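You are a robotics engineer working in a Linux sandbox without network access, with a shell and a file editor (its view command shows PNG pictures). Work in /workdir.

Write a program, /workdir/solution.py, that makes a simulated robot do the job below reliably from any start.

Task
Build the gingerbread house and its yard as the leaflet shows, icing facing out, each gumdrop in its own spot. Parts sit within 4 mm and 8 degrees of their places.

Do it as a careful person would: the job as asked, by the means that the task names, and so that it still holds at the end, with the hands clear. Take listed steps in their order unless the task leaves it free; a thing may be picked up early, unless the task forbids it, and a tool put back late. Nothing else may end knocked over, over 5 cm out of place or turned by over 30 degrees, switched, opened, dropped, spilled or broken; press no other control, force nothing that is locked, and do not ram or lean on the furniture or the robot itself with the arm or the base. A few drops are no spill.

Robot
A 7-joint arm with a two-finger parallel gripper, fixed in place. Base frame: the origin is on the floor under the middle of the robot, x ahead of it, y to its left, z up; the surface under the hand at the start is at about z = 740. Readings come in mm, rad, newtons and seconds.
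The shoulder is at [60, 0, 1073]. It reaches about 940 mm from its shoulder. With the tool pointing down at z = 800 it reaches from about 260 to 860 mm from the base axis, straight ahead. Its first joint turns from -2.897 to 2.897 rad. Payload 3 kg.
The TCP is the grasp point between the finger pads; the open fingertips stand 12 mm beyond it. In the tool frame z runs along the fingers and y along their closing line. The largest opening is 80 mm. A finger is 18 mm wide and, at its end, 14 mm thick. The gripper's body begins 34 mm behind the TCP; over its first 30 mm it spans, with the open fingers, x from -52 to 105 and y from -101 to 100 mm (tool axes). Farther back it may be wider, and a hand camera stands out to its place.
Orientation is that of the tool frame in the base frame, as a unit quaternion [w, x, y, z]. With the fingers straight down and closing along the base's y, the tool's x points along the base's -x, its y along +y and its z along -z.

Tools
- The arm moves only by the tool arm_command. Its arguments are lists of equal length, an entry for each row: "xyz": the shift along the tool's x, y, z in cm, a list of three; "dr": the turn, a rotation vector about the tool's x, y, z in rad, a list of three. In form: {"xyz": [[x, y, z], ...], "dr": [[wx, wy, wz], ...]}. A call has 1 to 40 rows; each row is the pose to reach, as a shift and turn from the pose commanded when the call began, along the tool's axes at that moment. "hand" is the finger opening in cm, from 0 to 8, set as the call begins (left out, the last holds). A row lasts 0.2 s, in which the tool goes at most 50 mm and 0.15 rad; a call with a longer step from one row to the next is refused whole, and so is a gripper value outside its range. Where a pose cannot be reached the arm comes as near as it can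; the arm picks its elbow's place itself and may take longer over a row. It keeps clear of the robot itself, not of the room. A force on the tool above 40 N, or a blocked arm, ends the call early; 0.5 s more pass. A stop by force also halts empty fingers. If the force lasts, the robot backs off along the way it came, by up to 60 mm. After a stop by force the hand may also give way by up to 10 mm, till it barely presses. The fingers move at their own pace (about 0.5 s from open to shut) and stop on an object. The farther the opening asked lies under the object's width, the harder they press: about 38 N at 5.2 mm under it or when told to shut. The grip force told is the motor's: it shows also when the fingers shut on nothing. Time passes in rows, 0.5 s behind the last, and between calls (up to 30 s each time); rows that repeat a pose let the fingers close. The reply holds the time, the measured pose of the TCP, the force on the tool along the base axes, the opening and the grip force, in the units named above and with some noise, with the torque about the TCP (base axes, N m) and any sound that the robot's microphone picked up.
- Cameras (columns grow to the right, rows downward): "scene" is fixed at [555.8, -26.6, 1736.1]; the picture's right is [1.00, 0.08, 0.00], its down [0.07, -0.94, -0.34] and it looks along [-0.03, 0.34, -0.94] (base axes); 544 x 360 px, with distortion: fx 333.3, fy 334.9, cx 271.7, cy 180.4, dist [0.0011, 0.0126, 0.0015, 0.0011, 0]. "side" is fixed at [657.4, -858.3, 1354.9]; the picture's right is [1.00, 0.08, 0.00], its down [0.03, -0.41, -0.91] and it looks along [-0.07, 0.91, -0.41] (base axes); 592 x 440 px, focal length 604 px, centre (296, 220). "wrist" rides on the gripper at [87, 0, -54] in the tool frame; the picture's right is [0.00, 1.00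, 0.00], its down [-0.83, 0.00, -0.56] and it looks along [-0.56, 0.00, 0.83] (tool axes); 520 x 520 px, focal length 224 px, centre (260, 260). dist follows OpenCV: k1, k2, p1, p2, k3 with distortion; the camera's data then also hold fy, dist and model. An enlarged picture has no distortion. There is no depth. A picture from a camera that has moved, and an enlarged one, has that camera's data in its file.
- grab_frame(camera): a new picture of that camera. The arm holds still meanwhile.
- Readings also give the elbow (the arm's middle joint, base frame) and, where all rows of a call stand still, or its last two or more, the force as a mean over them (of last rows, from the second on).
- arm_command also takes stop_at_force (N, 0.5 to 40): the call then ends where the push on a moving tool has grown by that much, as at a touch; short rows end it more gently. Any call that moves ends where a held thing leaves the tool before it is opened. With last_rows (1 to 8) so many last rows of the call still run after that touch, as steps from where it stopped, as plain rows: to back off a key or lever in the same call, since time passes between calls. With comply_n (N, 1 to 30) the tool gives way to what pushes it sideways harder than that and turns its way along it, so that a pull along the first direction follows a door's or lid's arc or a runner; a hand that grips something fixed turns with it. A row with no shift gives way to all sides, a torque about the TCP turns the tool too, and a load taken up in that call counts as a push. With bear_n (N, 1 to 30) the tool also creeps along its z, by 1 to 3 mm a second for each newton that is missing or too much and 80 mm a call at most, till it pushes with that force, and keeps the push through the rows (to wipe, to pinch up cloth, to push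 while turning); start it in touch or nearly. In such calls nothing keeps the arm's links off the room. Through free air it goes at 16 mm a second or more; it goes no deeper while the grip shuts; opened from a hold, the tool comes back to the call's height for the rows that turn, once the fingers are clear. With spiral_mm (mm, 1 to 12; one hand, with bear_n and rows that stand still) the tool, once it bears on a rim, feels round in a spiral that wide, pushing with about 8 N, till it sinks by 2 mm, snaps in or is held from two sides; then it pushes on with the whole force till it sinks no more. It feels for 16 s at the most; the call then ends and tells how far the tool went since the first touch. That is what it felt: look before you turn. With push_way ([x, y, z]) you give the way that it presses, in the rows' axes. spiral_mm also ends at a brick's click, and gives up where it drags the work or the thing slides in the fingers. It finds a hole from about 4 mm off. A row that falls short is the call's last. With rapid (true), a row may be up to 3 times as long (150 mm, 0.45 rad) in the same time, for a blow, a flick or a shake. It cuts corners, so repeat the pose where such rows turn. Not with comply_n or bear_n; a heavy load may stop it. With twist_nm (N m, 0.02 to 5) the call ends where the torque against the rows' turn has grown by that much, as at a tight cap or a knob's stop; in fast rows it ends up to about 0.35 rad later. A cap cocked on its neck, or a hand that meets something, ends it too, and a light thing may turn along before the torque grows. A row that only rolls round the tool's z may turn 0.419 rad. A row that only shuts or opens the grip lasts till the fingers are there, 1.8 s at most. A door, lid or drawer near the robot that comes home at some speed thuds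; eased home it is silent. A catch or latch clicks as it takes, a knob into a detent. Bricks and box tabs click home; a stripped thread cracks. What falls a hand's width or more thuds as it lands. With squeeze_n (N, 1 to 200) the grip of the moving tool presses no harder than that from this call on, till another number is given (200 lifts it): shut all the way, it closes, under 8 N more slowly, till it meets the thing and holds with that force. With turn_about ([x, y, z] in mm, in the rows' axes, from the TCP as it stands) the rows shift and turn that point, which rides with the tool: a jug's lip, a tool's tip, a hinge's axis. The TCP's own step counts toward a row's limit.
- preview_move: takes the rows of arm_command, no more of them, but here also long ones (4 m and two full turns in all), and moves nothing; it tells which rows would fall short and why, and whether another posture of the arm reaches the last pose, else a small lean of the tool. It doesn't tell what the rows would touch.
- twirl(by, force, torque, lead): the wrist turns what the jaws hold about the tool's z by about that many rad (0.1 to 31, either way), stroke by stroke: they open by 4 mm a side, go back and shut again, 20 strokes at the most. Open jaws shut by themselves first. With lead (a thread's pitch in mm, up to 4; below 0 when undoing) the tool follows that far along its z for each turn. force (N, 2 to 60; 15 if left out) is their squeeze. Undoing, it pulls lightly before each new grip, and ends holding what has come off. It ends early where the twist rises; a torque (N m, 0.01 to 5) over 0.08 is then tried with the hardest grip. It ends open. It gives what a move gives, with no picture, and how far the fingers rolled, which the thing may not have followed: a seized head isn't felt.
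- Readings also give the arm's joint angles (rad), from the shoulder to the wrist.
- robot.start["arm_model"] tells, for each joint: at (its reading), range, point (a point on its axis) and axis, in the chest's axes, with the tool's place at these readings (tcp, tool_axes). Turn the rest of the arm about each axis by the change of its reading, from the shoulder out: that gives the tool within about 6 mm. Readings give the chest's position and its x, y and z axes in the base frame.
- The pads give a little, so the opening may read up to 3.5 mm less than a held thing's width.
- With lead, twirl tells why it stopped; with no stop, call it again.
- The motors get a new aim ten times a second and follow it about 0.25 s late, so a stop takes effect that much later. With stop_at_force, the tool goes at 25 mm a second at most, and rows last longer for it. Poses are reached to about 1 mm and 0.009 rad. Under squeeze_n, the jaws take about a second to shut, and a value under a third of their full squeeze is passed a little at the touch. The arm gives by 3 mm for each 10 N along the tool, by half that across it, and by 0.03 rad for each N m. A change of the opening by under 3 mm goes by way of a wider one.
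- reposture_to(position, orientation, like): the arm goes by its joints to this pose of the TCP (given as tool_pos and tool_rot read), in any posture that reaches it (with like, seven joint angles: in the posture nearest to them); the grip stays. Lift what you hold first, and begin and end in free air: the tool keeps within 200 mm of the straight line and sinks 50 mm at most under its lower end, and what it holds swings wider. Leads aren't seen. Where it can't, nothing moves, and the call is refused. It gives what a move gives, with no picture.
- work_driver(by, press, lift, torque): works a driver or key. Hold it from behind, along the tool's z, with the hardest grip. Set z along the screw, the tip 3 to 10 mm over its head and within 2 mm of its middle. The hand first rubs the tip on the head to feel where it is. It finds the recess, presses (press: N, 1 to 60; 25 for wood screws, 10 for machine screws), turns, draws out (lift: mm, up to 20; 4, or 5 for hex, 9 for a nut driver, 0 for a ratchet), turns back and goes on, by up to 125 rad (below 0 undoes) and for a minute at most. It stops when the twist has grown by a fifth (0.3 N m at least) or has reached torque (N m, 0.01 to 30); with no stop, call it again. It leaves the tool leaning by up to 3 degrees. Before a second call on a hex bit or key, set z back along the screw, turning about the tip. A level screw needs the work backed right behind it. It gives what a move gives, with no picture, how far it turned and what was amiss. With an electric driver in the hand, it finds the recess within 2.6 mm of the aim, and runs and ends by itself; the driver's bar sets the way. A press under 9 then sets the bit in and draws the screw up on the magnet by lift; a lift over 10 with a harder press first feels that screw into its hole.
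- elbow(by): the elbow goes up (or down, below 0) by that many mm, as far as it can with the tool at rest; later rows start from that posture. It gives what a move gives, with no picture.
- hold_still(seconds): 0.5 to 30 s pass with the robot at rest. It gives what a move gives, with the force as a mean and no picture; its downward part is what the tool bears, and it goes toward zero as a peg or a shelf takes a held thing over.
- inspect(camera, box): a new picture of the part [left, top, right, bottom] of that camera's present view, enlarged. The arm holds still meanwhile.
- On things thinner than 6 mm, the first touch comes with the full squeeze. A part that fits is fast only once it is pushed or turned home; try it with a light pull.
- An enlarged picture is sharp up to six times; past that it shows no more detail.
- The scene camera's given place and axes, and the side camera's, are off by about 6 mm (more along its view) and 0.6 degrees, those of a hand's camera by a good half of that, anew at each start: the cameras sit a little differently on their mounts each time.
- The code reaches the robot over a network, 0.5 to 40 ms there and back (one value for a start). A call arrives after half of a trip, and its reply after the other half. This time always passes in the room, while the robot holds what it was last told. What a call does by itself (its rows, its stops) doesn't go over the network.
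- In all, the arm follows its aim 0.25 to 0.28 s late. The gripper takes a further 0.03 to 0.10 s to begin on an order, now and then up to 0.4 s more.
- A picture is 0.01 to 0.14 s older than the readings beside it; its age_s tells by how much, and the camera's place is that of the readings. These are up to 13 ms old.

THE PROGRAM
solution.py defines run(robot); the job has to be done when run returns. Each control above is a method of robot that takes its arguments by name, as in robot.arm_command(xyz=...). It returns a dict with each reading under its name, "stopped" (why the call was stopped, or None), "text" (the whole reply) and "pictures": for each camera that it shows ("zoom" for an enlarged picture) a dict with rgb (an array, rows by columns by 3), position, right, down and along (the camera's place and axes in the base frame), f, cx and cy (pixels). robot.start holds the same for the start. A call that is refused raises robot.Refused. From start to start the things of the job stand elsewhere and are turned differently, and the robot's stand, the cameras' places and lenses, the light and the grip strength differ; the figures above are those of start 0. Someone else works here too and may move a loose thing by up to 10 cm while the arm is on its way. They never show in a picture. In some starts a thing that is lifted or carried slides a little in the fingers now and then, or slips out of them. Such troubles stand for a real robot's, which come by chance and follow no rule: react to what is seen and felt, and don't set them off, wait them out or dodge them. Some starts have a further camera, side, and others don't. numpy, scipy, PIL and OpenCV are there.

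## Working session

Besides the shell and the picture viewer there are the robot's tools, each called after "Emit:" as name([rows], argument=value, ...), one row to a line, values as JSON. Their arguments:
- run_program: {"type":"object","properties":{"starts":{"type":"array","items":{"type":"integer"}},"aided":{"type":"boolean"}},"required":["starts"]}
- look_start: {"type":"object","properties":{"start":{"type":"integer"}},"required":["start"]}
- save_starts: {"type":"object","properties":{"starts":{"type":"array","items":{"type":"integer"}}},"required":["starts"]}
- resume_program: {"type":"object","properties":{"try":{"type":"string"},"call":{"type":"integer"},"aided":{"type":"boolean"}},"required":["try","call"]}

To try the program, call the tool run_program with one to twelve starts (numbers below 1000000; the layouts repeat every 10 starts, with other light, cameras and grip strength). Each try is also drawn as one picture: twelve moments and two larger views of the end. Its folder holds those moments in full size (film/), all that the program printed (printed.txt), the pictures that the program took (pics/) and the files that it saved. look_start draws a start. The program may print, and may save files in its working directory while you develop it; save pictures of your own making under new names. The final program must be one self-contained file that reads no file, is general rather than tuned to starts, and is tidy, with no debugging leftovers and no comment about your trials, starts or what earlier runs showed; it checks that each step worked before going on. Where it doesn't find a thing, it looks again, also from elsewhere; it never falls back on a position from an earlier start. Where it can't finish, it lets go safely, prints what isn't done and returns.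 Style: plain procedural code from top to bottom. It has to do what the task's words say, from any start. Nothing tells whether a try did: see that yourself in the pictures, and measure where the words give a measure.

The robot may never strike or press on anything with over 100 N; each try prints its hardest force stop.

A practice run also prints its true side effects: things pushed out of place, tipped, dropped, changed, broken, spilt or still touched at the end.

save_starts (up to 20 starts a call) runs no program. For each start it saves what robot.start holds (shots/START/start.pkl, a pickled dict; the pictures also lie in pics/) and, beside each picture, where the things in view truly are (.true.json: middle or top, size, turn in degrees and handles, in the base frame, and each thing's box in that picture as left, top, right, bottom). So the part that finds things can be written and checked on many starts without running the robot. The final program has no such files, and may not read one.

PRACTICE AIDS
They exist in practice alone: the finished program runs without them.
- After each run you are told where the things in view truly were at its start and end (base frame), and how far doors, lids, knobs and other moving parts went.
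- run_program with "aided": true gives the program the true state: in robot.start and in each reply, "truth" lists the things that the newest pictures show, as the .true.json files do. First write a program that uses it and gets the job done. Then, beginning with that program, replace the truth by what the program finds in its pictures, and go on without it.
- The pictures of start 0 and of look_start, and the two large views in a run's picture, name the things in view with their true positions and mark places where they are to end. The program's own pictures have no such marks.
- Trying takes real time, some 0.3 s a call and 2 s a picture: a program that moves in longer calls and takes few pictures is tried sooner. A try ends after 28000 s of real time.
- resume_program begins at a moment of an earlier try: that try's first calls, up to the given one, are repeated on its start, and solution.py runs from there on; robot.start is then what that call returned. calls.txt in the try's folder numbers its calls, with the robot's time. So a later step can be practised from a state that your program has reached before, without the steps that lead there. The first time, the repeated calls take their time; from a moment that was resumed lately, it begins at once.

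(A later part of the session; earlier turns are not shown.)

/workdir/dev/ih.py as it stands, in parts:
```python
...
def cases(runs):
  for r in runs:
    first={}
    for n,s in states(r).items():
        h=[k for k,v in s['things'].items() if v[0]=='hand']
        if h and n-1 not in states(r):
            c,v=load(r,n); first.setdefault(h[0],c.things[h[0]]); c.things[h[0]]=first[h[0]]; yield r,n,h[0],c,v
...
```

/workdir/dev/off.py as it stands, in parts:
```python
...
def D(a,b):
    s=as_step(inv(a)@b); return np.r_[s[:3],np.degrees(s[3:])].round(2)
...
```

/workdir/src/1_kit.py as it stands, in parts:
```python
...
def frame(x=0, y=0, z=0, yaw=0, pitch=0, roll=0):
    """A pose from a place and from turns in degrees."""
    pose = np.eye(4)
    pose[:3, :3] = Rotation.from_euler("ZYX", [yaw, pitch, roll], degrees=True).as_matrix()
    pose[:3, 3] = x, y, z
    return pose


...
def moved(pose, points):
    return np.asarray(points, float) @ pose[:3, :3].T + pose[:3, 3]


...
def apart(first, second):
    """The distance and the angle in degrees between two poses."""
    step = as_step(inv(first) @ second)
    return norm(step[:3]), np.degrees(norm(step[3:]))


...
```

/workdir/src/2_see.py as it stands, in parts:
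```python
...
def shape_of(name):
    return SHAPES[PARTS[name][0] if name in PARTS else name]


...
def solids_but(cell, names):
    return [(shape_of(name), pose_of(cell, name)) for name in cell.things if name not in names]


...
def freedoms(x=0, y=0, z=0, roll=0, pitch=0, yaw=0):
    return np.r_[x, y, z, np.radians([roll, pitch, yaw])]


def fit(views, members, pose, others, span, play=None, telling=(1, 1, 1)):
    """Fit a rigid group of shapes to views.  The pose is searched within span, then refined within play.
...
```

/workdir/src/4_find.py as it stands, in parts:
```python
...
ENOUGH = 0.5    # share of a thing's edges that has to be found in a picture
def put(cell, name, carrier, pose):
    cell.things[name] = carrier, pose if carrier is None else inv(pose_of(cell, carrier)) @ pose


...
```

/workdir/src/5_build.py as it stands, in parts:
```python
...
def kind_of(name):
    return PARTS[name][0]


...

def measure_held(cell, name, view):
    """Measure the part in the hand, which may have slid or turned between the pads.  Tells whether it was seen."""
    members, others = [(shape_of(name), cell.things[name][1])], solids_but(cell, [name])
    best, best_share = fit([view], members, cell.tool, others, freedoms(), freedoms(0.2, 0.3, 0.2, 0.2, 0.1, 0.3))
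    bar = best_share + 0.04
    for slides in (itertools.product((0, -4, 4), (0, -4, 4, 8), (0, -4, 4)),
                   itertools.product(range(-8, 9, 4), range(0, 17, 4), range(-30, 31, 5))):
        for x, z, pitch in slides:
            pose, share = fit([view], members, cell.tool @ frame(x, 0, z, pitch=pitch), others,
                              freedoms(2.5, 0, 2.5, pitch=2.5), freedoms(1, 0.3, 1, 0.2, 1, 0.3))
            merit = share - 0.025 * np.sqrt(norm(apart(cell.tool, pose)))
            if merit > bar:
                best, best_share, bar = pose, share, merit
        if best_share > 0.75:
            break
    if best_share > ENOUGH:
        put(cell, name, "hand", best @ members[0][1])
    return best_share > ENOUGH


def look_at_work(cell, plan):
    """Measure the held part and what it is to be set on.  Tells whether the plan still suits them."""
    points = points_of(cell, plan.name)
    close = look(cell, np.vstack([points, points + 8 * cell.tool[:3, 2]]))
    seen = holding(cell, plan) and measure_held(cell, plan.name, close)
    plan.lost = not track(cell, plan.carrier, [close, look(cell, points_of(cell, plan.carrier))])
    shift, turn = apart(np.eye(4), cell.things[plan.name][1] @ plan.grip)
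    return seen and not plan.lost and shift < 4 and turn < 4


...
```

View /workdir/v/m.png

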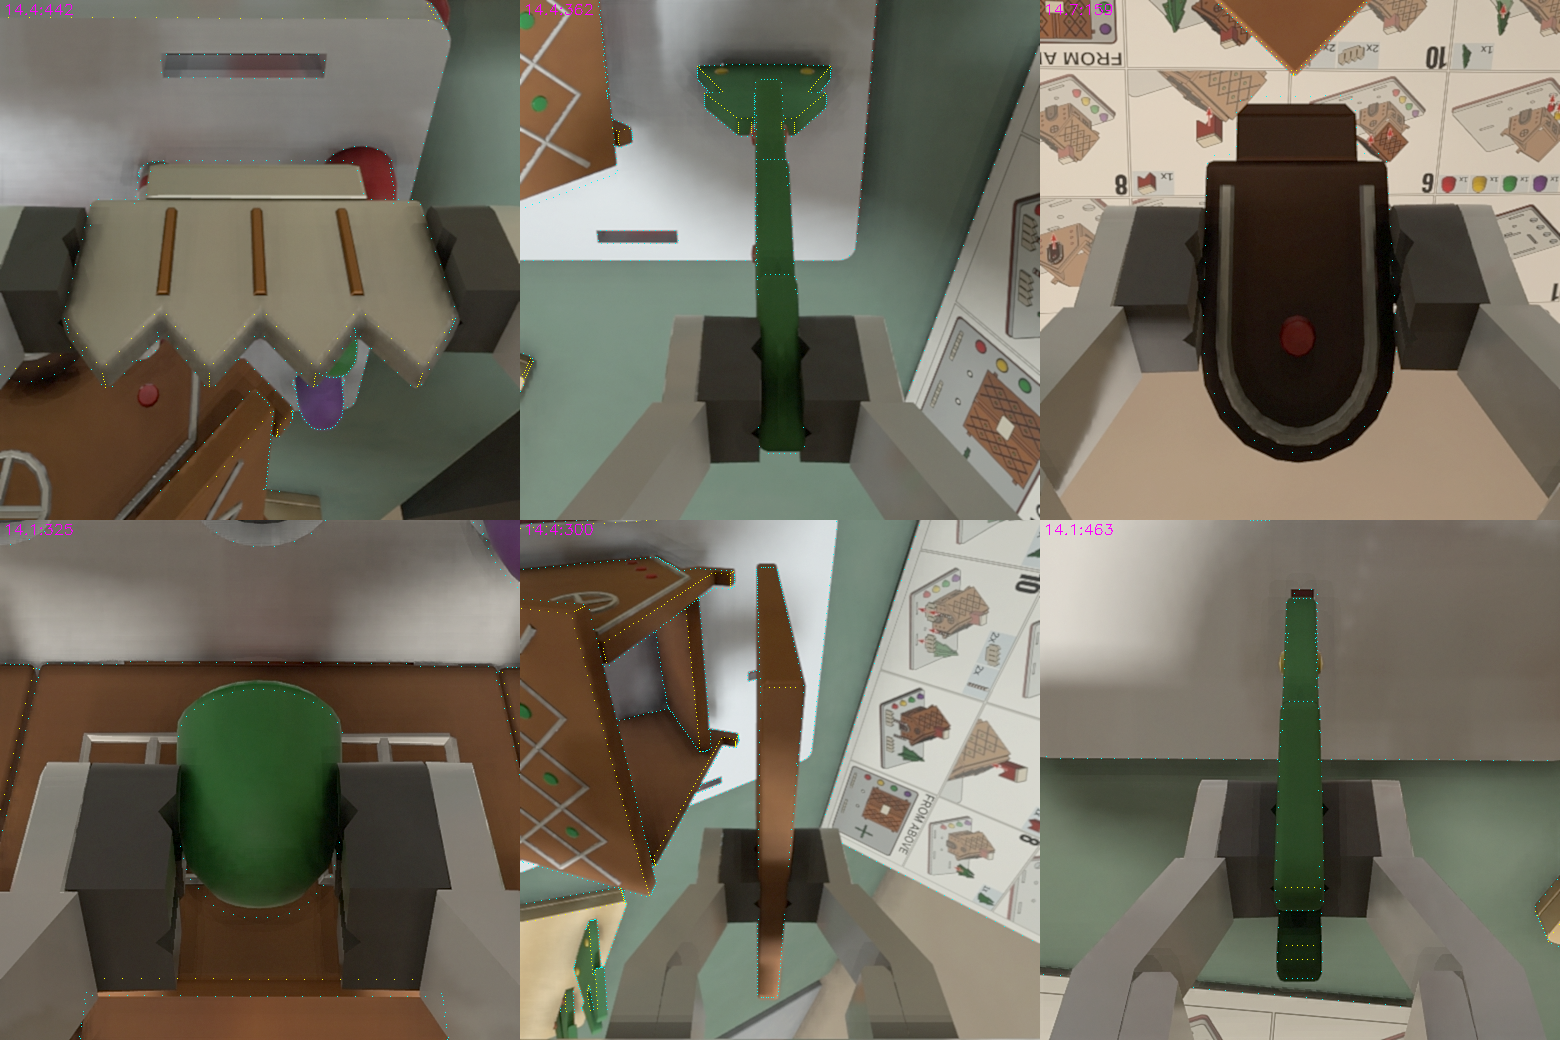

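```bash
cd /workdir && python3 - <<'EOF'
s=open('src/5_build.py').read()
a=s.index('def measure_held');b=s.index('def look_at_work')
s=s[:a]+'''def measure_held(cell, name, view):
    """Measure the part in the hand, which may have slid or turned between the pads.  The larger a slide, the
    better it has to explain the picture.  Tells whether the part was seen."""
    members, others = [(shape_of(name), cell.things[name][1])], solids_but(cell, [name])
    best, merit = fit([view], members, cell.tool, others, freedoms(), freedoms(0.2, 0.3, 0.2, 0.2, 0.1, 0.3), (1, 0, 1))
    seen = merit > ENOUGH
    depth = int(12 - moved(members[0][1], shape_of(name).points)[:, 2].min())
    for x, z, pitch in sorted(itertools.product((-7, 0, 7), range(-7, depth, 7), range(-32, 33, 8)), key=norm):
        if merit > 1 - 0.045 * np.sqrt(norm([x, z, pitch])):
            break
        pose, share = fit([view], members, cell.tool @ frame(x, 0, z, pitch=pitch), others,
                          freedoms(4, 0, 4, pitch=4.5), freedoms(1, 0.3, 1, 0.2, 1, 0.3), (1, 0, 1))
        doubt = 0.045 * np.sqrt(norm(apart(cell.tool, pose)))
        if share - doubt > merit and share > 0.6:
            best, merit, seen = pose, share - doubt, True
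    if seen:
        put(cell, name, "hand", best @ members[0][1])
    return seen


'''+s[b:]
open('src/5_build.py','w').write(s)
EOF
cat > dev/ih2.py <<'EOF'
__name__='x'
exec(open('/workdir/dev/ih.py').read())
rng=np.random.default_rng(0);R={};seen=set()
for r,n,nm,c,v in cases(sys.argv[1:]):
    if (r,nm) in seen: continue
    seen.add((r,nm)); p0=c.things[nm][1]; t=time.time(); ok=measure_held(c,nm,v); t0=time.time()-t; p1=c.things[nm][1]
    d=D(p0,p1)
    if norm(d)>2 or not ok: print('moved',r,n,nm,ok,d)
    z=rng.uniform(2,min(25,8-moved(p1,shape_of(nm).points)[:,2].min())) if norm(d)<5 else 0;sl=frame(rng.normal()*2,0,z,pitch=rng.normal()*8)
    c.things[nm]='hand',inv(sl)@p1; t=time.time(); ok=measure_held(c,nm,v); e=D(p1,c.things[nm][1])
    R.setdefault(kind_of(nm),[]).append((norm(e[:3]),norm(e[3:]),t0,time.time()-t))
for k,A in R.items(): A=np.array(A);print(k,np.sort(A[:,0]).round(1),'ang',np.sort(A[:,1])[-3:].round(1),'t',A[:,2:].mean(0).round(1))
EOF
(python3 dev/ih2.py 14.{1,4,8} > /tmp/p1 & python3 dev/ih2.py 14.{2,5,7} >/tmp/p2; wait; cat /tmp/p1 /tmp/p2)
```

```text
moved 14.1 71 front gable True [  7.2    0.24 -28.88   0.22  -3.59  -0.32]
moved 14.1 233 right wall True [ -0.14   0.7  -17.18   0.67   0.61   0.39]
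moved 14.1 398 left roof True [ 0.25 -0.16  3.18 -0.12  0.95  0.15]
moved 14.4 362 pointed tree True [-4.62 -0.14 -2.13 -0.    4.95  0.11]
moved 14.4 442 left fence True [-0.06 -0.16  0.91  2.34  0.08 -0.18]
moved 14.8 224 door True [-0.05  1.03 -2.67  1.48  0.28 -0.13]
moved 14.8 279 purple gumdrop True [ 0.02 -0.   -2.3   1.77 -0.01 -0.01]
gable [ 0.1  1.9  3.   3.8  4.9 26.4] ang [ 2.9  3.5 16.1] t [1.4 4.7]
wall [0.1 0.2 0.3 0.5 0.7 2.1] ang [0.6 0.6 2.5] t [1.  3.1]
door [0.2 0.5 0.7] ang [0.3 1.4 1.5] t [0.1 5.6]
gumdrop [0.4 0.4 0.4 0.4 1.  1.1 1.3 1.3 1.4] ang [ 9.9 10.  10.7] t [0.1 2.1]
roof [0.  0.7 0.8 1.2] ang [0.1 0.3 1. ] t [1.9 6.9]
chimney [0.4 1.7] ang [1.3 5.4] t [0.3 5.5]
forked tree [ 0.9 10.9] ang [0.5 8.9] t [6.3 9.7]
pointed tree [0.2 0.3] ang [0.3 0.3] t [2.8 6.4]
stick [0.1 0.3 0.9 1.6] ang [0.1 0.5 1.2] t [0.1 2.9]
fence [0.  0.  0.  0.1] ang [0.1 0.1 0.2] t [10.7 13.8]
moved 14.5 415 right stick True [-0.07 -0.97  0.83 -3.99  0.33 -0.15]
moved 14.5 440 left fence True [0.04 0.05 0.85 2.31 0.08 0.05]
moved 14.5 470 right fence True [ 0.09 -0.3   0.78  2.38 -0.05  0.16]
moved 14.7 53 back gable True [ 1.39  0.52 -1.06  0.15 -1.19 -0.53]
moved 14.7 689 right stick True [-0.13 -0.28 -0.04 -1.7   1.19 -0.07]
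moved 14.7 713 left fence True [ 0.25  0.02  0.72  2.67 -0.1   0.06]
moved 14.7 737 right fence True [ 0.19  0.04 -0.03  2.15 -0.16  0.1 ]
gable [ 1.6  2.   3.   4.2  4.5 14.4] ang [4.2 4.3 9. ] t [0.5 4.5]
wall [0.2 0.4 0.6 0.6 0.9 1. ] ang [0.6 0.7 1.2] t [0.1 5.2]
door [0.  1.  1.1] ang [0.  1.9 2.6] t [0.6 5.8]
gumdrop [0.2 0.2 0.4 0.4 0.5 0.6 0.7 0.7 1.  1.  1.  1.3] ang [4.4 5.6 7. ] t [0.1 1.3]
roof [0.1 0.1 0.3 0.3 0.4 1.8] ang [0.2 0.2 0.2] t [0.1 4. ]
chimney [0.  0.  2.2] ang [0.  0.1 5.7] t [0.1 4.5]
forked tree [0.1 0.4] ang [0.3 0.6] t [1.9 8.1]
pointed tree [0.1 0.4] ang [0.3 0.8] t [1.5 6.5]
stick [0.1 0.1 0.5 0.8] ang [0.4 0.4 1.9] t [0.1 2.9]
fence [0.  0.  0.  0.1] ang [0.1 0.1 0.2] t [11.  15.6]
```

```bash
cd /workdir && ls && cat mk.sh && wc -l src/* && cat src/1_kit.py
```

```text
dev
lg.py
mk.sh
mont.py
pics
runs
shots
show.py
slides.py
sm.py
solution.py
src
start0
v
#!/bin/sh
# mk.sh [clean | extra files...]
cd /workdir
if [ "$1" = clean ]; then cat src/*.py > solution.py; else cat src/*.py dev/debug.py "$@" > solution.py; fi
python3 -c "exec(open('solution.py').read())" && wc -l solution.py
  265 src/1_kit.py
  296 src/2_see.py
  155 src/3_move.py
  127 src/4_find.py
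  307 src/5_build.py
 1150 total
"""Build the gingerbread house and its yard.

The kit is described by the outlines of its parts.  Things are found by colour, then measured by fitting
their outlines to the edges in the hand camera's pictures.  Lengths are in mm, poses are 4 x 4 matrices.
"""
import contextlib
import itertools
from types import SimpleNamespace

import cv2
import numpy as np
from numpy.linalg import inv, norm
from scipy import ndimage
from scipy.optimize import least_squares
from scipy.spatial.transform import Rotation


# ---------------------------------------------------------------- poses

def frame(x=0, y=0, z=0, yaw=0, pitch=0, roll=0):
    """A pose from a place and from turns in degrees."""
    pose = np.eye(4)
    pose[:3, :3] = Rotation.from_euler("ZYX", [yaw, pitch, roll], degrees=True).as_matrix()
    pose[:3, 3] = x, y, z
    return pose


def as_pose(step):
    """A pose from six numbers: a shift and a rotation vector."""
    pose = np.eye(4)
    pose[:3, :3] = Rotation.from_rotvec(step[3:]).as_matrix()
    pose[:3, 3] = step[:3]
    return pose


def as_step(pose):
    return np.r_[pose[:3, 3], Rotation.from_matrix(pose[:3, :3]).as_rotvec()]


def moved(pose, points):
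    return np.asarray(points, float) @ pose[:3, :3].T + pose[:3, 3]


def raised(pose, height):
    return frame(z=height) @ pose


def backed(tool, distance):
    """A tool pose drawn back as steeply as it can be without a shift along the fingers' closing line."""
    return frame(*distance * unit([0, 0, 1] - tool[2, 1] * tool[:3, 1])) @ tool


def upright(pose):
    return frame(*pose[:3, 3], yaw=np.degrees(np.arctan2(pose[1, 0], pose[0, 0])))


def unit(vectors):
    return vectors / (norm(vectors, axis=-1, keepdims=True) + 1e-12)


def apart(first, second):
    """The distance and the angle in degrees between two poses."""
    step = as_step(inv(first) @ second)
    return norm(step[:3]), np.degrees(norm(step[3:]))


# ---------------------------------------------------------------- shapes

CELL = 0.5      # grid of a shape's distance map
BORDER = 15     # how far that map reaches beyond the outline
BEVEL = 0.6     # radius of the parts' edges


def mirrored(half):
    return list(half) + [(-x, z) for x, z in reversed(half) if x > 0]


def arc(x, y, radius, start, end, count):
    angles = np.radians(np.linspace(start, end, count))
    return [(round(x + radius * np.cos(a), 6), y + radius * np.sin(a)) for a in angles]


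def rectangle(x, y, width, height):
    return [(x + a * width / 2, y + b * height / 2) for a, b in ((1, -1), (1, 1), (-1, 1), (-1, -1))]


def circle(x, y, diameter):
    return arc(x, y, diameter / 2, 0, 342, 20)


def rounded(width, height, radius):
    corners = rectangle(0, 0, width - 2 * radius, height - 2 * radius)
    return [p for k, (x, y) in enumerate(corners) for p in arc(x, y, radius, 90 * k - 90, 90 * k, 4)]


def spaced(start, end, spacing):
    count = max(1, int(round(norm(end - start) / spacing)))
    return start + (end - start) * ((np.arange(count) + 0.5) / count)[:, None]


def sides(outline):
    """Start, end, direction and outward normal of each side of an anticlockwise outline in x and z."""
    corners = np.insert(np.array(outline, float), 1, 0, axis=1)
    ends = np.roll(corners, -1, axis=0)
    ways = unit(ends - corners)
    return list(zip(corners, ends, ways, np.cross([0, 1, 0], ways)))


def solid(outline, thickness, turned, at):
    corners = np.array(outline, float)
    low, high = corners.min(0), corners.max(0)
    inside = np.zeros(((high - low + 2 * BORDER) / CELL + 1).astype(int)[::-1], np.uint8)
    cv2.fillPoly(inside, [np.round((corners - low + BORDER) / CELL).astype(np.int32)], 1)
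    field = ndimage.distance_transform_edt(1 - inside) - ndimage.distance_transform_edt(inside) + inside
    return SimpleNamespace(field=field.T * CELL, turned=turned, at=at, edges=None,
                           low=np.insert(low, 1, -thickness / 2), high=np.insert(high, 1, thickness / 2))


def slab(outline, thickness=6.75, at=np.eye(4), spacing=2.5, holes=()):
    """An outline in x and z with a thickness along y.  An edge sample is a point, a direction and two normals."""
    shape = solid(outline, thickness, False, at)
    back = np.array([0, 1.0, 0])
    rims, edges = sides(outline), []
    for k, (start, end, way, out) in enumerate(rims):
        for face in (back, -back):
            edges += [(p + face * thickness / 2, way, out, face) for p in spaced(start, end, spacing)]
        before = rims[k - 1][3]
        if before @ way < -0.4:
            across = back * (thickness / 2 - 1)
            edges += [(p, back, out, before) for p in spaced(start - across, start + across, spacing / 3)]
    for hole in holes:
        for start, end, way, _ in sides(hole):
            edges += [(p - back * thickness / 2, way, -back, -back) for p in spaced(start, end, 3)]
    shape.edges = np.array(edges) @ at[:3, :3].T
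    shape.edges[:, 0] += at[:3, 3]
    shape.points = shape.edges[:, 0]
    return shape


def lathed(profile):
    """A convex profile of radii and heights, turned about z."""
    shape = solid(mirrored(profile), 2 * max(r for r, _ in profile), True, np.eye(4))
    shape.points = np.array([(x, y, z) for r, z in profile for x, y in arc(0, 0, r, 0, 350, 36)])
    return shape


def plate(width, depth, radius, holes=()):
    """A board that lies on the table, with its origin in the middle of its top."""
    return slab(rounded(width, depth, radius), PLATE, frame(z=-PLATE / 2, roll=-90), 5, holes)


def tabbed(half_tab, half_outline):
    return slab(mirrored([(half_tab - 1.2, -TAB), (half_tab, 1.2 - TAB), (half_tab, 0)] + half_outline))


def distance(shape, points):
    """The signed distance from a shape to points given in the axes of its outline."""
    x, y, z = np.moveaxis(points, -1, 0)
    flat = np.stack([np.hypot(x, y) if shape.turned else x, z], -1)
    cells = (flat - shape.low[::2] + BORDER) / CELL
    kept = np.clip(cells, 0, np.array(shape.field.shape) - 1)
    index = np.round(kept).astype(int)
    beside = shape.field[index[..., 0], index[..., 1]] + norm(cells - kept, axis=-1) * CELL
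    if shape.turned:
        return beside
    before = abs(y) - shape.high[1]
    return np.where((beside > 0) & (before > 0), np.hypot(beside, before), np.maximum(beside, before))


def gap(these, those):
    """The least distance between two lists of shapes with their poses, up to BORDER."""
    least = BORDER
    for first, second in ((these, those), (those, these)):
        points = np.vstack([moved(pose, shape.points) for shape, pose in first])
        for shape, pose in second:
            local = moved(inv(pose @ shape.at), points)
            near = ((local > shape.low - BORDER) & (local < shape.high + BORDER)).all(1)
            least = distance(shape, local[near]).min(initial=least)
    return least


def hidden(points, eye, solids):
    """Which points lie behind one of the solids as seen from the eye."""
    covered = np.zeros(len(points), bool)
    for shape, pose in solids:
        inward = inv(pose @ shape.at)
        start = moved(inward, points)
        ray = moved(inward, eye) - start + 1e-9
        crossings = np.sort([(shape.low - start) / ray, (shape.high - start) / ray], axis=0)
        enter, leave = crossings[0].max(1).clip(0), crossings[1].min(1).clip(max=1)
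        hit = (enter < leave) & ~covered
        if hit.any():
            along = np.linspace(enter[hit], leave[hit], 30)[..., None]
            covered[hit] = distance(shape, start[hit] + along * ray[hit]).min(0) < -0.6
    return covered


# ---------------------------------------------------------------- the kit and the leaflet's plan
# A part stands upright along its z with its icing toward -y.  Its origin is at the shoulder over its tab,
# or at its foot if it has no tab.

PLATE = 16
TAB = 9.6
RIDGE = 104
ROOF = 80.5
HOUSE = frame(-30, 35)
SPOTS = {"purple": 75, "green": 34, "yellow": -7, "red": -48}

HOLES = ([rectangle(-30, y, 60.4, 7.4) for y in (80, -10)] + [rectangle(x, 35, 7.4, 52.4) for x in (-74.5, 14.5)]
         + [rectangle(x, -86, 40.4, 7.4) for x in (-85, 25)] + [circle(x, -47, 10.5) for x in (-61, 1)]
         + [rectangle(-30, -20.5, 20.4, 7.4), rectangle(88, 0, 36.4, 7.4)]
         + [circle(-118, y, 21) for y in SPOTS.values()])

BRANCHES = [(29.7, 0), (16.3, 35.9), (23.8, 35.9), (9.7, 63.5)]

SHAPES = {
    "board": plate(270.8, 200.6, 9, HOLES),
    "house rack": plate(150.2, 270.6, 5),
    "yard rack": plate(176.6, 170.6, 5),
    "leaflet": slab(rectangle(0, 150, 420, 297), 6, frame(roll=-30) @ frame(y=3), 8),
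    "gable": tabbed(30, [(47.7, 0), (47.7, 34.5), (55.8, 34.5), (68.3, 46.8), (63.8, 51.3), (58.1, 45.6), (0, 103.7)]),
    "wall": tabbed(26, [(40.8, 0), (40.8, 53.6)]),
    "door": tabbed(10, [(14.7, 0)] + arc(0, 27.8, 14.7, 0, 90, 9)),
    "fence": tabbed(20, [(29.8, 0), (29.8, 21.6), (22.5, 30), (15, 21), (7.5, 30), (0, 21)]),
    "forked tree": tabbed(18, BRANCHES + [(5.2, 63.5), (4.1, 62), (4.1, 35.4)]),
    "pointed tree": slab(mirrored([(4.1, 36.3), (4.1, 1.5), (5.2, 0)] + BRANCHES + [(14.8, 63.5), (0, 87.7)])),
    "roof": slab(rectangle(0, ROOF / 2, 117.5, ROOF)),
    "chimney": slab(mirrored([(0, 13.5), (13.2, 0), (15.8, 0), (15.8, 40.6)]), 21.7),
    "stick": lathed([(3.8, -10)] + [(5, z) for z in np.linspace(-8.8, 48.8, 12)] + [(3.8, 50)]),
    "gumdrop": lathed([(8.6, 0), (9.7, 1.1), (9.4, 7), (8.9, 13), (7.7, 17), (5.2, 19.8), (2.5, 20.8), (0.3, 21)]),
}


def roof_place(yaw):
    return HOUSE @ frame(z=RIDGE, yaw=yaw, roll=-45) @ frame(0, -3.5, -ROOF - 1)


# name: kind, the rack that holds it, its place in that rack, its place on the board
PARTS = {
    "back gable": ("gable", "house rack", frame(0, 115), HOUSE @ frame(0, 45, yaw=180)),
    "front gable": ("gable", "house rack", frame(0, 69), HOUSE @ frame(0, -45)),
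    "left wall": ("wall", "house rack", frame(0, -115), HOUSE @ frame(-44.5, yaw=-90)),
    "right wall": ("wall", "house rack", frame(0, -69), HOUSE @ frame(44.5, yaw=90)),
    "door": ("door", "yard rack", frame(-50, 0), HOUSE @ frame(0, -55.5)),
    **{f"{colour} gumdrop": ("gumdrop", None, None, frame(-118, y, -5)) for colour, y in SPOTS.items()},
    "left roof": ("roof", "house rack", frame(0, 23, -10), roof_place(-90)),
    "right roof": ("roof", "house rack", frame(0, -23, -10), roof_place(90)),
    "chimney": ("chimney", None, None, HOUSE @ frame(z=101)),
    "forked tree": ("forked tree", "yard rack", frame(-45, 60), frame(88, 0)),
    "pointed tree": ("pointed tree", "yard rack", frame(45, 60, -10), frame(88, 0, yaw=-90)),
    "left stick": ("stick", "yard rack", frame(5, 0), frame(-61, -47)),
    "right stick": ("stick", "yard rack", frame(55, 0), frame(1, -47)),
    "left fence": ("fence", "yard rack", frame(-45, -60), frame(-85, -86)),
    "right fence": ("fence", "yard rack", frame(45, -60), frame(25, -86)),
}

# The hand, in the tool's axes.
FINGER = slab([(0, 12), (0, -6), (9, -6), (18, -22), (12, -23), (12, -34), (27, -34), (27, -23), (14.3, -5),
               (14.3, 12)], 18.5, frame(yaw=90))
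PALM = slab(mirrored([(32, -100), (21, -42), (18, -34)]), 202, spacing=5)
FITTINGS = [slab(rectangle(-41, -67, 22, 35), 32),
            slab([(84, -79), (105, -66), (90, -48), (70, -62), (74, -69), (25, -87), (25, -96)], 24),
            lathed([(55, z) for z in range(-270, -99, 17)])]
# The forearm, in axes at the wrist: x toward the elbow and z along the wrist's hinge.
FOREARM = [lathed([(60, z) for z in range(-55, 116, 17)] + [(45, 130)]), slab(rectangle(130, 80, 200, 80), 80, spacing=8)]
```

```bash
cd /workdir && cat src/2_see.py src/3_move.py
```

```text
# ---------------------------------------------------------------- where things are believed to be

def shape_of(name):
    return SHAPES[PARTS[name][0] if name in PARTS else name]


def pose_of(cell, name):
    """cell.things holds, for each known thing, what carries it and its pose on that."""
    if name == "hand":
        return cell.tool
    carrier, pose = cell.things[name]
    return pose if carrier is None else pose_of(cell, carrier) @ pose


def carried_by(cell, carrier):
    return [name for name, (holder, _) in cell.things.items() if holder == carrier]


def solids_but(cell, names):
    return [(shape_of(name), pose_of(cell, name)) for name in cell.things if name not in names]


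def fingers(tool, opening):
    return [(FINGER, tool @ frame(yaw=yaw) @ frame(y=opening / 2)) for yaw in (0, 180)]


def whole_hand(tool, opening):
    return fingers(tool, opening) + [(shape, tool) for shape in [PALM] + FITTINGS]


# ---------------------------------------------------------------- pictures

def camera_pose(picture):
    axes = Rotation.from_matrix(np.c_[picture["right"], picture["down"], picture["along"]])
    return as_pose(np.r_[picture["position"], axes.as_rotvec()])


def make_view(picture, pose, hand=()):
    smooth = cv2.GaussianBlur(np.asarray(picture["rgb"], np.float32), (0, 0), 0.8)
    slopes = [cv2.Sobel(smooth, -1, dx, 1 - dx, scale=1 / 8) for dx in (1, 0)]
    return SimpleNamespace(rgb=smooth, slopes=slopes, pose=pose, hand=list(hand), focal=picture["f"],
                           centre=np.array([picture["cx"], picture["cy"]]) - 0.5)


def project(view, points):
    local = moved(inv(view.pose), points)
    return local[..., :2] / np.maximum(local[..., 2:], 1e-3) * view.focal + view.centre


def sample(image, pixels, outside=0):
    pixels = np.clip(pixels, -9, 9999).astype(np.float32)
    return cv2.remap(image, pixels, None, cv2.INTER_LINEAR, borderValue=outside)


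def look(cell, points=None):
    """A picture from the hand camera, enlarged round the given points."""
    pose, lens = cell.tool @ cell.mount, cell.robot.start["pictures"]["wrist"]
    size = min(np.shape(lens["rgb"])[:2])
    middle, half = np.full(2, size / 2), size / 2
    if points is not None:
        wide = SimpleNamespace(pose=pose, focal=lens["f"], centre=np.array([lens["cx"], lens["cy"]]))
        pixels = project(wide, points).clip(0, size)
        half = np.clip(np.ptp(pixels, axis=0).max() / 2 + 25, size / 8, half)
        middle = np.clip((pixels.min(0) + pixels.max(0)) / 2, half, size - half)
    reply = cell.robot.inspect(camera="wrist", box=np.r_[middle - half, middle + half].clip(0, size).tolist())
    hand = fingers(cell.tool @ frame(1, 0, 1), cell.reply["width"] - 1) + [(PALM, cell.tool @ frame(2, 0, 2))]
    return make_view(reply["pictures"]["zoom"], pose, hand)


def overview(cell):
    """An undistorted picture from the fixed camera over the table."""
    rows, columns = np.shape(cell.robot.start["pictures"]["scene"]["rgb"])[:2]
    picture = cell.robot.inspect(camera="scene", box=[0, 0, columns, rows])["pictures"]["zoom"]
    return make_view(picture, camera_pose(picture))


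# ---------------------------------------------------------------- finding things by colour
# A colour is log(red / green) and log(blue / green), less the table's: a stretch from pale to deep, and a spread.

COLOURS = {
    "table": ((0.02, 0.02), (0.13, -0.18), 0.09),
    "snow": ((0.16, 0.17), (0.22, 0.11), 0.06),
    "cream": ((0.19, 0.09), (0.28, -0.02), 0.06),
    "wood": ((0.31, -0.08), (0.5, -0.38), 0.08),
    "brown": ((0.6, -0.2), (1.1, -0.6), 0.16),
    "fir": ((-0.15, -0.4), (-0.45, -0.65), 0.14),
    "red": ((0.85, 0.05), (1.9, 0.1), 0.22),
    "green": ((-0.5, -0.4), (-1.3, -1.1), 0.2),
    "yellow": ((0.34, -0.8), (0.5, -2.4), 0.22),
    "purple": ((0.45, 0.55), (0.95, 1.25), 0.2),
}


def grid(xs, ys, z):
    return np.array([(x, y, z) for x in xs for y in ys], float)


def ring(width, depth, z, spacing=40):
    corners = np.array([(x, y, z) for x, y in rectangle(0, 0, width, depth)])
    return np.vstack([spaced(a, b, spacing) for a, b in zip(corners, np.roll(corners, 1, axis=0))])


def on_leaflet(xs, ups):
    return moved(frame(roll=60), grid(xs, ups, 0))


# name: least score, search grid, turns to try, and points of the thing with their colour and their weight
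PATTERNS = {
    "board": (0.7, 6, range(0, 180, 5), [
        ("snow", ring(254, 184, 0), 0.4), ("table", ring(300, 230, -8), 0.4),
        ("snow", grid((-50, 0, 50), (-30, 30), 0), 0.2)]),
    "house rack": (0.58, 6, range(0, 180, 5), [
        ("wood", ring(136, 256, 0), 0.35), ("table", ring(174, 294, -8), 0.35),
        ("brown", grid((-30, 30), range(-115, 116, 46), 35), 0.3)]),
    "yard rack": (0.65, 6, range(0, 360, 6), [
        ("wood", ring(162, 156, 0), 0.45), ("table", ring(200, 194, -8), 0.4),
        ("fir", grid((-55, -35, 35, 55), (60,), 25), 0.15)]),
    "leaflet": (0.7, 8, range(0, 360, 4), [
        ("snow", on_leaflet(range(-200, 201, 50), (8,)), 0.35),
        ("snow", on_leaflet((-202, -100, 0, 100, 202), (95, 180)), 0.15),
        ("table", grid(range(-200, 201, 80), (-16,), 0), 0.35), ("table", on_leaflet((-226, 226), (8,)), 0.15)]),
    "chimney": (0.65, 3, range(0, 180, 15), [
        ("cream", grid((-11, 0, 11), (-6, 6), 41), 0.7), ("cream", ring(46, 36, 41, 14), -0.7),
        ("table", ring(90, 90, 20, 30), 0.3)]),
    **{f"{colour} gumdrop": (0.65, 3, (0,), [
        (colour, grid((-4, 0, 4), (-4, 0, 4), 10), 0.7), (colour, ring(36, 36, 10, 12), -0.7),
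        ("table", ring(44, 44, 10, 14), 0.3)]) for colour in SPOTS},
}


def likeness(view, colour):
    """How well each pixel matches a colour, from 0 to 1.  The table is the greenest large area in view."""
    logs = np.log(view.rgb + 4)
    tint = logs[..., ::2] - logs[..., 1:2]
    lit = cv2.blur(tint, (5, 5))[view.rgb[..., 1] >= np.percentile(view.rgb[..., 1], 25)]
    greenness = -lit @ [0.62, 0.38]
    pale, deep, spread = COLOURS[colour]
    tint = tint - np.median(lit[greenness >= np.percentile(greenness, 80)], axis=0) - pale
    stretch = np.subtract(deep, pale)
    off = tint - np.clip(tint @ stretch / (stretch @ stretch), 0, 1)[..., None] * stretch
    return (1 / (1 + (norm(off, axis=-1) / spread) ** 4)).astype(np.float32)


def covered_by(view, solids):
    mask = np.zeros(view.rgb.shape[:2], np.uint8)
    for shape, pose in solids:
        points = moved(pose, shape.points)
        points = points[moved(inv(view.pose), points)[:, 2] > 5]
        if len(points):
            cv2.fillConvexPoly(mask, cv2.convexHull(project(view, points).astype(np.int32)), 1)
    return mask > 0


def guesses(view, name, middle, reach, others):
    """The poses round a point at which a thing's colours match a view best, each with its score."""
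    _, step, turns, pattern = PATTERNS[name]
    known = covered_by(view, others + view.hand)
    size = 2 * reach // step + 1
    pad = int(max(norm(points[:, :2], axis=1).max() for _, points, _ in pattern) / step) + 2
    ticks = (np.arange(size + 2 * pad) - pad) * step - reach
    floor = np.stack(np.meshgrid(ticks, ticks, [0], indexing="ij"), -1)[:, :, 0] + middle
    layers = []
    for colour, points, weight in pattern:
        match = np.where(known, np.float32(0.2), likeness(view, colour))
        for height in np.unique(points[:, 2]):
            layer = sample(match, project(view, floor + [0, 0, height]), 0.2) * (weight / len(points))
            layers.append((layer, points[points[:, 2] == height]))
    best, best_turn = np.zeros((size, size), np.float32), np.zeros((size, size))
    for turn in turns:
        score = np.zeros_like(best)
        for layer, points in layers:
            for i, j, _ in np.round(moved(frame(yaw=turn), points) / step).astype(int) + pad:
                score += layer[i:i + size, j:j + size]
        best_turn[score > best] = turn
        best = np.maximum(best, score)
    floor = floor[pad:-pad, pad:-pad]
    for _ in range(2):
        peak = np.unravel_index(best.argmax(), best.shape)
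        yield best[peak], frame(*floor[peak], yaw=best_turn[peak])
        best[norm(floor - floor[peak], axis=-1) < 12 * step] = 0


# ---------------------------------------------------------------- measuring things by their edges

def slab_edges(shape, eye):
    """Points, directions and weights of the edges that face the eye.  Creases count less than silhouettes."""
    point, way, first, second = np.moveaxis(shape.edges, 1, 0)
    sight = unit(eye - point)
    facing = np.stack([(first * sight).sum(1), (second * sight).sum(1)])
    cosine = (first * second).sum(1, keepdims=True)
    crease = (facing.min(0) > 0.03) & (cosine[:, 0] < 0.99)
    grazed = unit(np.cross(way, sight))
    grazed *= np.sign((grazed * (first + second)).sum(1, keepdims=True))
    out = np.where((facing.min(0) > 0.03)[:, None], unit(first + second), grazed)
    point = point + BEVEL * (out - (first + second) / (1 + cosine))
    seen = facing.max(0) > 0.03
    return point[seen], way[seen], np.where(crease, 0.3, 1)[seen]


def lathed_edges(shape, eye):
    """Points, directions and weights along the silhouette of a turned shape."""
    ahead = unit(shape.points.mean(0) - eye)
    rays = shape.points - eye
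    flat = rays @ np.linalg.svd(ahead[None])[2][1:].T / (rays @ ahead)[:, None]
    hull = cv2.convexHull((1000 * flat).astype(np.float32), returnPoints=False).ravel()
    hull = np.r_[hull, hull[0]]
    length = np.r_[0, np.cumsum(norm(np.diff(flat[hull], axis=0), axis=1))]
    stations = np.linspace(0, length[-1], 60, endpoint=False)
    point = np.stack([np.interp(stations, length, axis) for axis in shape.points[hull].T], -1)
    return point, unit(np.roll(point, 1, axis=0) - np.roll(point, -1, axis=0)), np.ones(len(point))


def edge_profiles(view, members, pose, others, span):
    """For each edge sample in sight: how strong an edge the picture has across it, pixel by pixel, how many
    pixels it moves with each of the pose's six freedoms, and its weight.  span is how far the pose may be off."""
    eye, found = view.pose[:3, 3], []
    for shape, at in members:
        point, way, weight = (lathed_edges if shape.turned else slab_edges)(shape, moved(inv(pose @ at), eye))
        found.append((moved(at, point), way @ at[:3, :3].T, weight))
    local, way, weight = (np.concatenate(column) for column in zip(*found))
    pixel = project(view, moved(pose, local))
    seen = ((pixel > 3) & (pixel < np.array(view.rgb.shape[1::-1]) - 4)).all(1)
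    seen[seen] = ~hidden(moved(pose, local[seen]), eye, view.hand + others + [(s, pose @ at) for s, at in members])
    if not seen.any():
        return None
    local, way, weight, pixel = local[seen], way[seen], weight[seen], pixel[seen]
    along = unit(project(view, moved(pose, local + 0.1 * way)) - pixel)
    across = along[:, ::-1] * [-1, 1]
    rates = np.stack([((project(view, moved(pose @ as_pose(step), local)) - pixel) * across).sum(1) / 1e-4
                      for step in 1e-4 * np.eye(6)], -1)
    reach = int(min(norm(rates * span, axis=1).max() * 1.5, 150)) + 6
    line = pixel[:, None] + np.arange(-reach, reach + 1)[:, None] * across[:, None]
    slope = np.stack([sample(image, line) for image in view.slopes], -1)
    strength = (norm(np.einsum("nscd,nd->nsc", slope, across), axis=-1)
                - 0.7 * norm(np.einsum("nscd,nd->nsc", slope, along), axis=-1)).clip(0)
    brightness = sample(view.rgb, line[:, reach - 3:reach + 4]).mean((1, 2))
    return strength / (1.5 + 0.04 * brightness)[:, None], rates, weight


def best_shift(profiles, span):
    """The step within the span, on a grid, that lays the most samples on edges."""
    steps = np.array(list(itertools.product(*[np.linspace(-s, s, 13) if s else [0] for s in span])))
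    score = 0
    for strength, rates, weight in profiles:
        blur = np.median(norm(rates * span, axis=1)) / 12 + 0.5
        offsets = np.arange(-int(3 * blur), int(3 * blur) + 1)
        response = ndimage.grey_dilation(strength / (1 + strength), structure=-0.1 * (offsets[None] / blur) ** 2)
        index = np.round(steps @ rates.T + strength.shape[1] // 2).astype(int).clip(0, strength.shape[1] - 1)
        score = score + response[np.arange(len(weight)), index] @ weight
    return steps[np.argmax(score - 0.3 * norm(steps / (span + 1e-9), axis=1))]


def nearest_edges(strength, window):
    """The offset in pixels and the clearness, from 0 to 1, of the best edge near the middle of each profile."""
    left, middle, right = strength[:, :-2], strength[:, 1:-1], strength[:, 2:]
    offsets = np.arange(middle.shape[1]) - middle.shape[1] // 2
    clear = middle / (1 + middle) * ((middle > left) & (middle >= right))
    chosen = np.arange(len(middle)), np.argmax(clear ** 2 * np.exp(-0.5 * (offsets / window) ** 2), axis=1)
    fraction = 0.5 * (right - left)[chosen] / np.maximum((2 * middle - left - right)[chosen], 1e-6)
    return offsets[chosen[1]] + fraction.clip(-0.5, 0.5), clear[chosen]


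def freedoms(x=0, y=0, z=0, roll=0, pitch=0, yaw=0):
    return np.r_[x, y, z, np.radians([roll, pitch, yaw])]


def fit(views, members, pose, others, span, play=None, telling=(1, 1, 1)):
    """Fit a rigid group of shapes to views.  The pose is searched within span, then refined within play.
    Returns the pose and the share of the edges in sight that were found.  For that share, an edge counts
    the more, the more it tells about shifts along the telling axes."""
    play = span if play is None else play
    searching, rounds, share = span.any(), 3, 0
    while rounds:
        profiles = [edge_profiles(view, members, pose, others, span * searching) for view in views]
        profiles = [profile for profile in profiles if profile]
        if sum(len(weight) for _, _, weight in profiles) < 12:
            return pose, 0
        rates, weight = (np.concatenate([profile[k] for profile in profiles]) for k in (1, 2))
        if searching:
            pose = pose @ as_pose(best_shift(profiles, span))
            span = span / 3
            searching = np.median(norm(rates * span, axis=1)) > 2
            continue
        offset, clear = np.concatenate([nearest_edges(profile[0], rounds) for profile in profiles], axis=1)
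        slopes, step = rates * play, np.zeros(6)
        for scale in (rounds, 1, 0.7, 0.5, 0.5):
            trust = weight * clear ** 2 / (1 + ((offset - slopes @ step) / scale) ** 2)
            step = np.linalg.solve(slopes.T * trust @ slopes + np.eye(6), slopes.T * trust @ offset)
        pose = pose @ as_pose(step * play)
        near = np.maximum(1.2, 0.4 * norm(rates[:, :3], axis=1))
        share = np.average(np.clip(5 * clear - 1.5, 0, 1) * np.exp(-((offset - slopes @ step) / near) ** 2),
                           weights=weight * (0.1 + norm(unit(rates[:, :3]) * telling, axis=1)))
        rounds -= 1
    return pose, share


# ---------------------------------------------------------------- moving

ROW_MM = 42
ROW_DEGREES = 7.5
UPPER_ARM, LOWER_ARM, ELBOW_OFFSET, WRIST_OFFSET, TOOL_LENGTH = 327, 393, 84, 88, 207
CRUISE = 290    # height of the tool over the table on its way from place to place


def note(cell, reply):
    w, x, y, z = reply["tool_rot"]
    cell.reply = reply
    cell.tool = as_pose(np.r_[reply["tool_pos"], Rotation.from_quat([x, y, z, w]).as_rotvec()])


def as_rows(start, poses):
    steps = np.array([as_step(inv(start) @ pose) for pose in poses])
    for before, turn in zip(steps[:, 3:], steps[1:, 3:]):
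        other_way = turn - 2 * np.pi * unit(turn)
        if norm(other_way - before) < norm(turn - before):
            turn[:] = other_way
    return {"xyz": (steps[:, :3] / 10).tolist(), "dr": steps[:, 3:].tolist()}


def follow(cell, poses, **options):
    """Run through poses, one for each row.  Tells whether the arm got to the end without a stop."""
    poses = [cell.tool] + poses
    for k in range(1, len(poses), 40):
        note(cell, cell.robot.arm_command(**as_rows(poses[k - 1], poses[k:k + 40]), **options))
        if cell.reply["stopped"]:
            return False
    return True


def line(start, goal, pace=ROW_MM):
    length, angle = apart(start, goal)
    count = int(max(length / pace, angle / ROW_DEGREES)) + 1
    return [start @ as_pose(as_step(inv(start) @ goal) * k / count) for k in range(1, count + 1)]


def go(cell, goal, pace=20):
    return follow(cell, line(cell.tool, goal, pace) + [goal])


def feel(cell, goal, force=5, pace=4):
    """Go slowly and stop at a touch."""
    return follow(cell, line(cell.tool, goal, pace) + [goal], stop_at_force=force)


def set_fingers(cell, opening):
    follow(cell, [cell.tool] * 3, hand=opening / 10)


def settle(cell, goal, rider, tolerance):
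    """Correct the tool's pose until a frame that rides with it is where the goal has it, above all along its y."""
    for attempt in range(8):
        miss = moved(goal, rider[:3, 3]) - moved(cell.tool, rider[:3, 3])
        along, across, _ = (miss * [1, 1, 0]) @ (goal @ rider)[:3, :3]
        askew = apart(cell.tool, goal)[1] > 0.55
        if np.hypot(0.6 * along, across) < tolerance + 0.04 * attempt and abs(miss[2]) < 1 and not askew:
            break
        if not feel(cell, goal if askew else frame(*miss * np.where(abs(miss) > 1.5, 1, 0.7)) @ cell.tool):
            return False
    return True


def to_polar(cell, tool, spin_near=None):
    """A tool pose as bearing, radius and height from the shoulder, two leans and a spin, angles in degrees."""
    x, y, z = tool[:3, 3] - cell.shoulder
    bearing = np.degrees(np.arctan2(y, x))
    turn = (frame(yaw=-bearing) @ tool @ frame(pitch=180))[:3, :3]
    aside, outward, spin = Rotation.from_matrix(turn).as_euler("XYZ", degrees=True)
    near = cell.easy_spin if spin_near is None else spin_near
    return np.array([bearing, np.hypot(x, y), z, aside, outward, (spin - near + 180) % 360 - 180 + near])


def from_polar(cell, polar):
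    bearing, radius, z, aside, outward, spin = polar
    return (frame(*cell.shoulder, yaw=bearing) @ frame(radius, 0, z, roll=aside) @ frame(pitch=outward)
            @ frame(yaw=spin, pitch=180))


def aloft(cell, polar):
    return np.array([polar[0], np.clip(polar[1], 340, 720), cell.table + CRUISE - cell.shoulder[2], 0, 0, polar[5]])


def route(cell, goals):
    """The rows of a way that rises, swings round the robot and comes down to each of the goals in turn."""
    stops = [to_polar(cell, cell.tool, -np.degrees(cell.reply["joint angles"][6]))]
    for goal in goals:
        stops += [aloft(cell, stops[-1]), aloft(cell, to_polar(cell, goal)), to_polar(cell, goal)]
    poses = []
    for start, end in zip(stops, stops[1:]):
        swing, outward, rise, *leans, spin = end - start
        length = norm([np.radians(swing) * max(start[1], end[1]), outward, rise])
        count = int(max(length / ROW_MM, (norm(leans) + abs(swing + spin)) / ROW_DEGREES)) + 1
        poses += [from_polar(cell, polar) for polar in np.linspace(start, end, count + 1)[1:]]
    return poses


def reachable(cell, goals):
    poses = route(cell, goals)
    stride = len(poses) // 30 + 1
    kept = [pose for k, pose in enumerate(poses) if k % stride == 0 or any(np.allclose(pose, g) for g in goals)]
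    return "would fall short" not in cell.robot.preview_move(**as_rows(cell.tool, kept))


def raise_elbow(cell):
    """If the elbow has swung aside, rise to cruising height and bring it back over the arm."""
    if abs(cell.reply["joint angles"][2]) > 0.7:
        polar = aloft(cell, to_polar(cell, cell.tool))
        goal = from_polar(cell, polar)
        go(cell, goal, ROW_MM)
        with contextlib.suppress(cell.robot.Refused):
            note(cell, cell.robot.reposture_to(
                position=goal[:3, 3].tolist(),
                orientation=np.roll(Rotation.from_matrix(goal[:3, :3]).as_quat(), 1).tolist(),
                like=np.radians([polar[0], 10, 0, 115, 0, 55, -polar[5]]).tolist()))


def travel(cell, goal, **options):
    """Go to a pose in free air, over the top of everything.  Tells whether the tool got there."""
    raise_elbow(cell)
    poses = route(cell, [goal])
    if not follow(cell, poses[:-1] + line(poses[-2], goal, ROW_MM / 3) + [goal], **options):
        return False
    length, angle = apart(cell.tool, goal)
    return length < 15 and angle < 4


def wrist_of(cell, tool):
    """The axes of the forearm at the wrist for a tool pose, with the elbow up."""
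    back, flange = -tool[:3, 2], moved(tool, (0, 0, -TOOL_LENGTH))
    wrist, left = flange, np.cross([0, 0, 1], flange - cell.shoulder)
    for _ in range(4):
        reach = wrist - cell.shoulder
        along = min((reach @ reach + UPPER_ARM ** 2 - LOWER_ARM ** 2) / (2 * norm(reach)), UPPER_ARM)
        elbow = cell.shoulder + along * unit(reach) + np.sqrt(UPPER_ARM ** 2 - along ** 2) * unit(np.cross(reach, left))
        axis = unit(elbow - wrist + ELBOW_OFFSET * unit(np.cross(wrist - elbow, left)))
        hinge = unit(np.cross(back, axis))
        hinge = hinge if hinge @ left > 0 else -hinge
        wrist = flange + WRIST_OFFSET * np.cross(back, hinge)
    return np.vstack([np.c_[axis, np.cross(hinge, axis), hinge, wrist], [0, 0, 0, 1]])


def strain(cell, tool):
    """How near a pose takes the arm to the ends of its reach, to a straight wrist and to the ends of its turn."""
    wrist = wrist_of(cell, tool)
    stretch, hand = norm(wrist[:3, 3] - cell.shoulder), inv(wrist) @ tool
    bend = np.degrees(np.arctan2(-hand[1, 2], -hand[0, 2]))
    spin = (np.degrees(np.arctan2(-hand[2, 0], hand[2, 1])) - cell.easy_spin + 180) % 360 - 180
    if stretch > 718:
        return np.inf
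    return norm(np.maximum(0, [(stretch - 660) / 20, (300 - stretch) / 20, (20 - bend) / 10, (abs(spin) - 130) / 15])) ** 2
```

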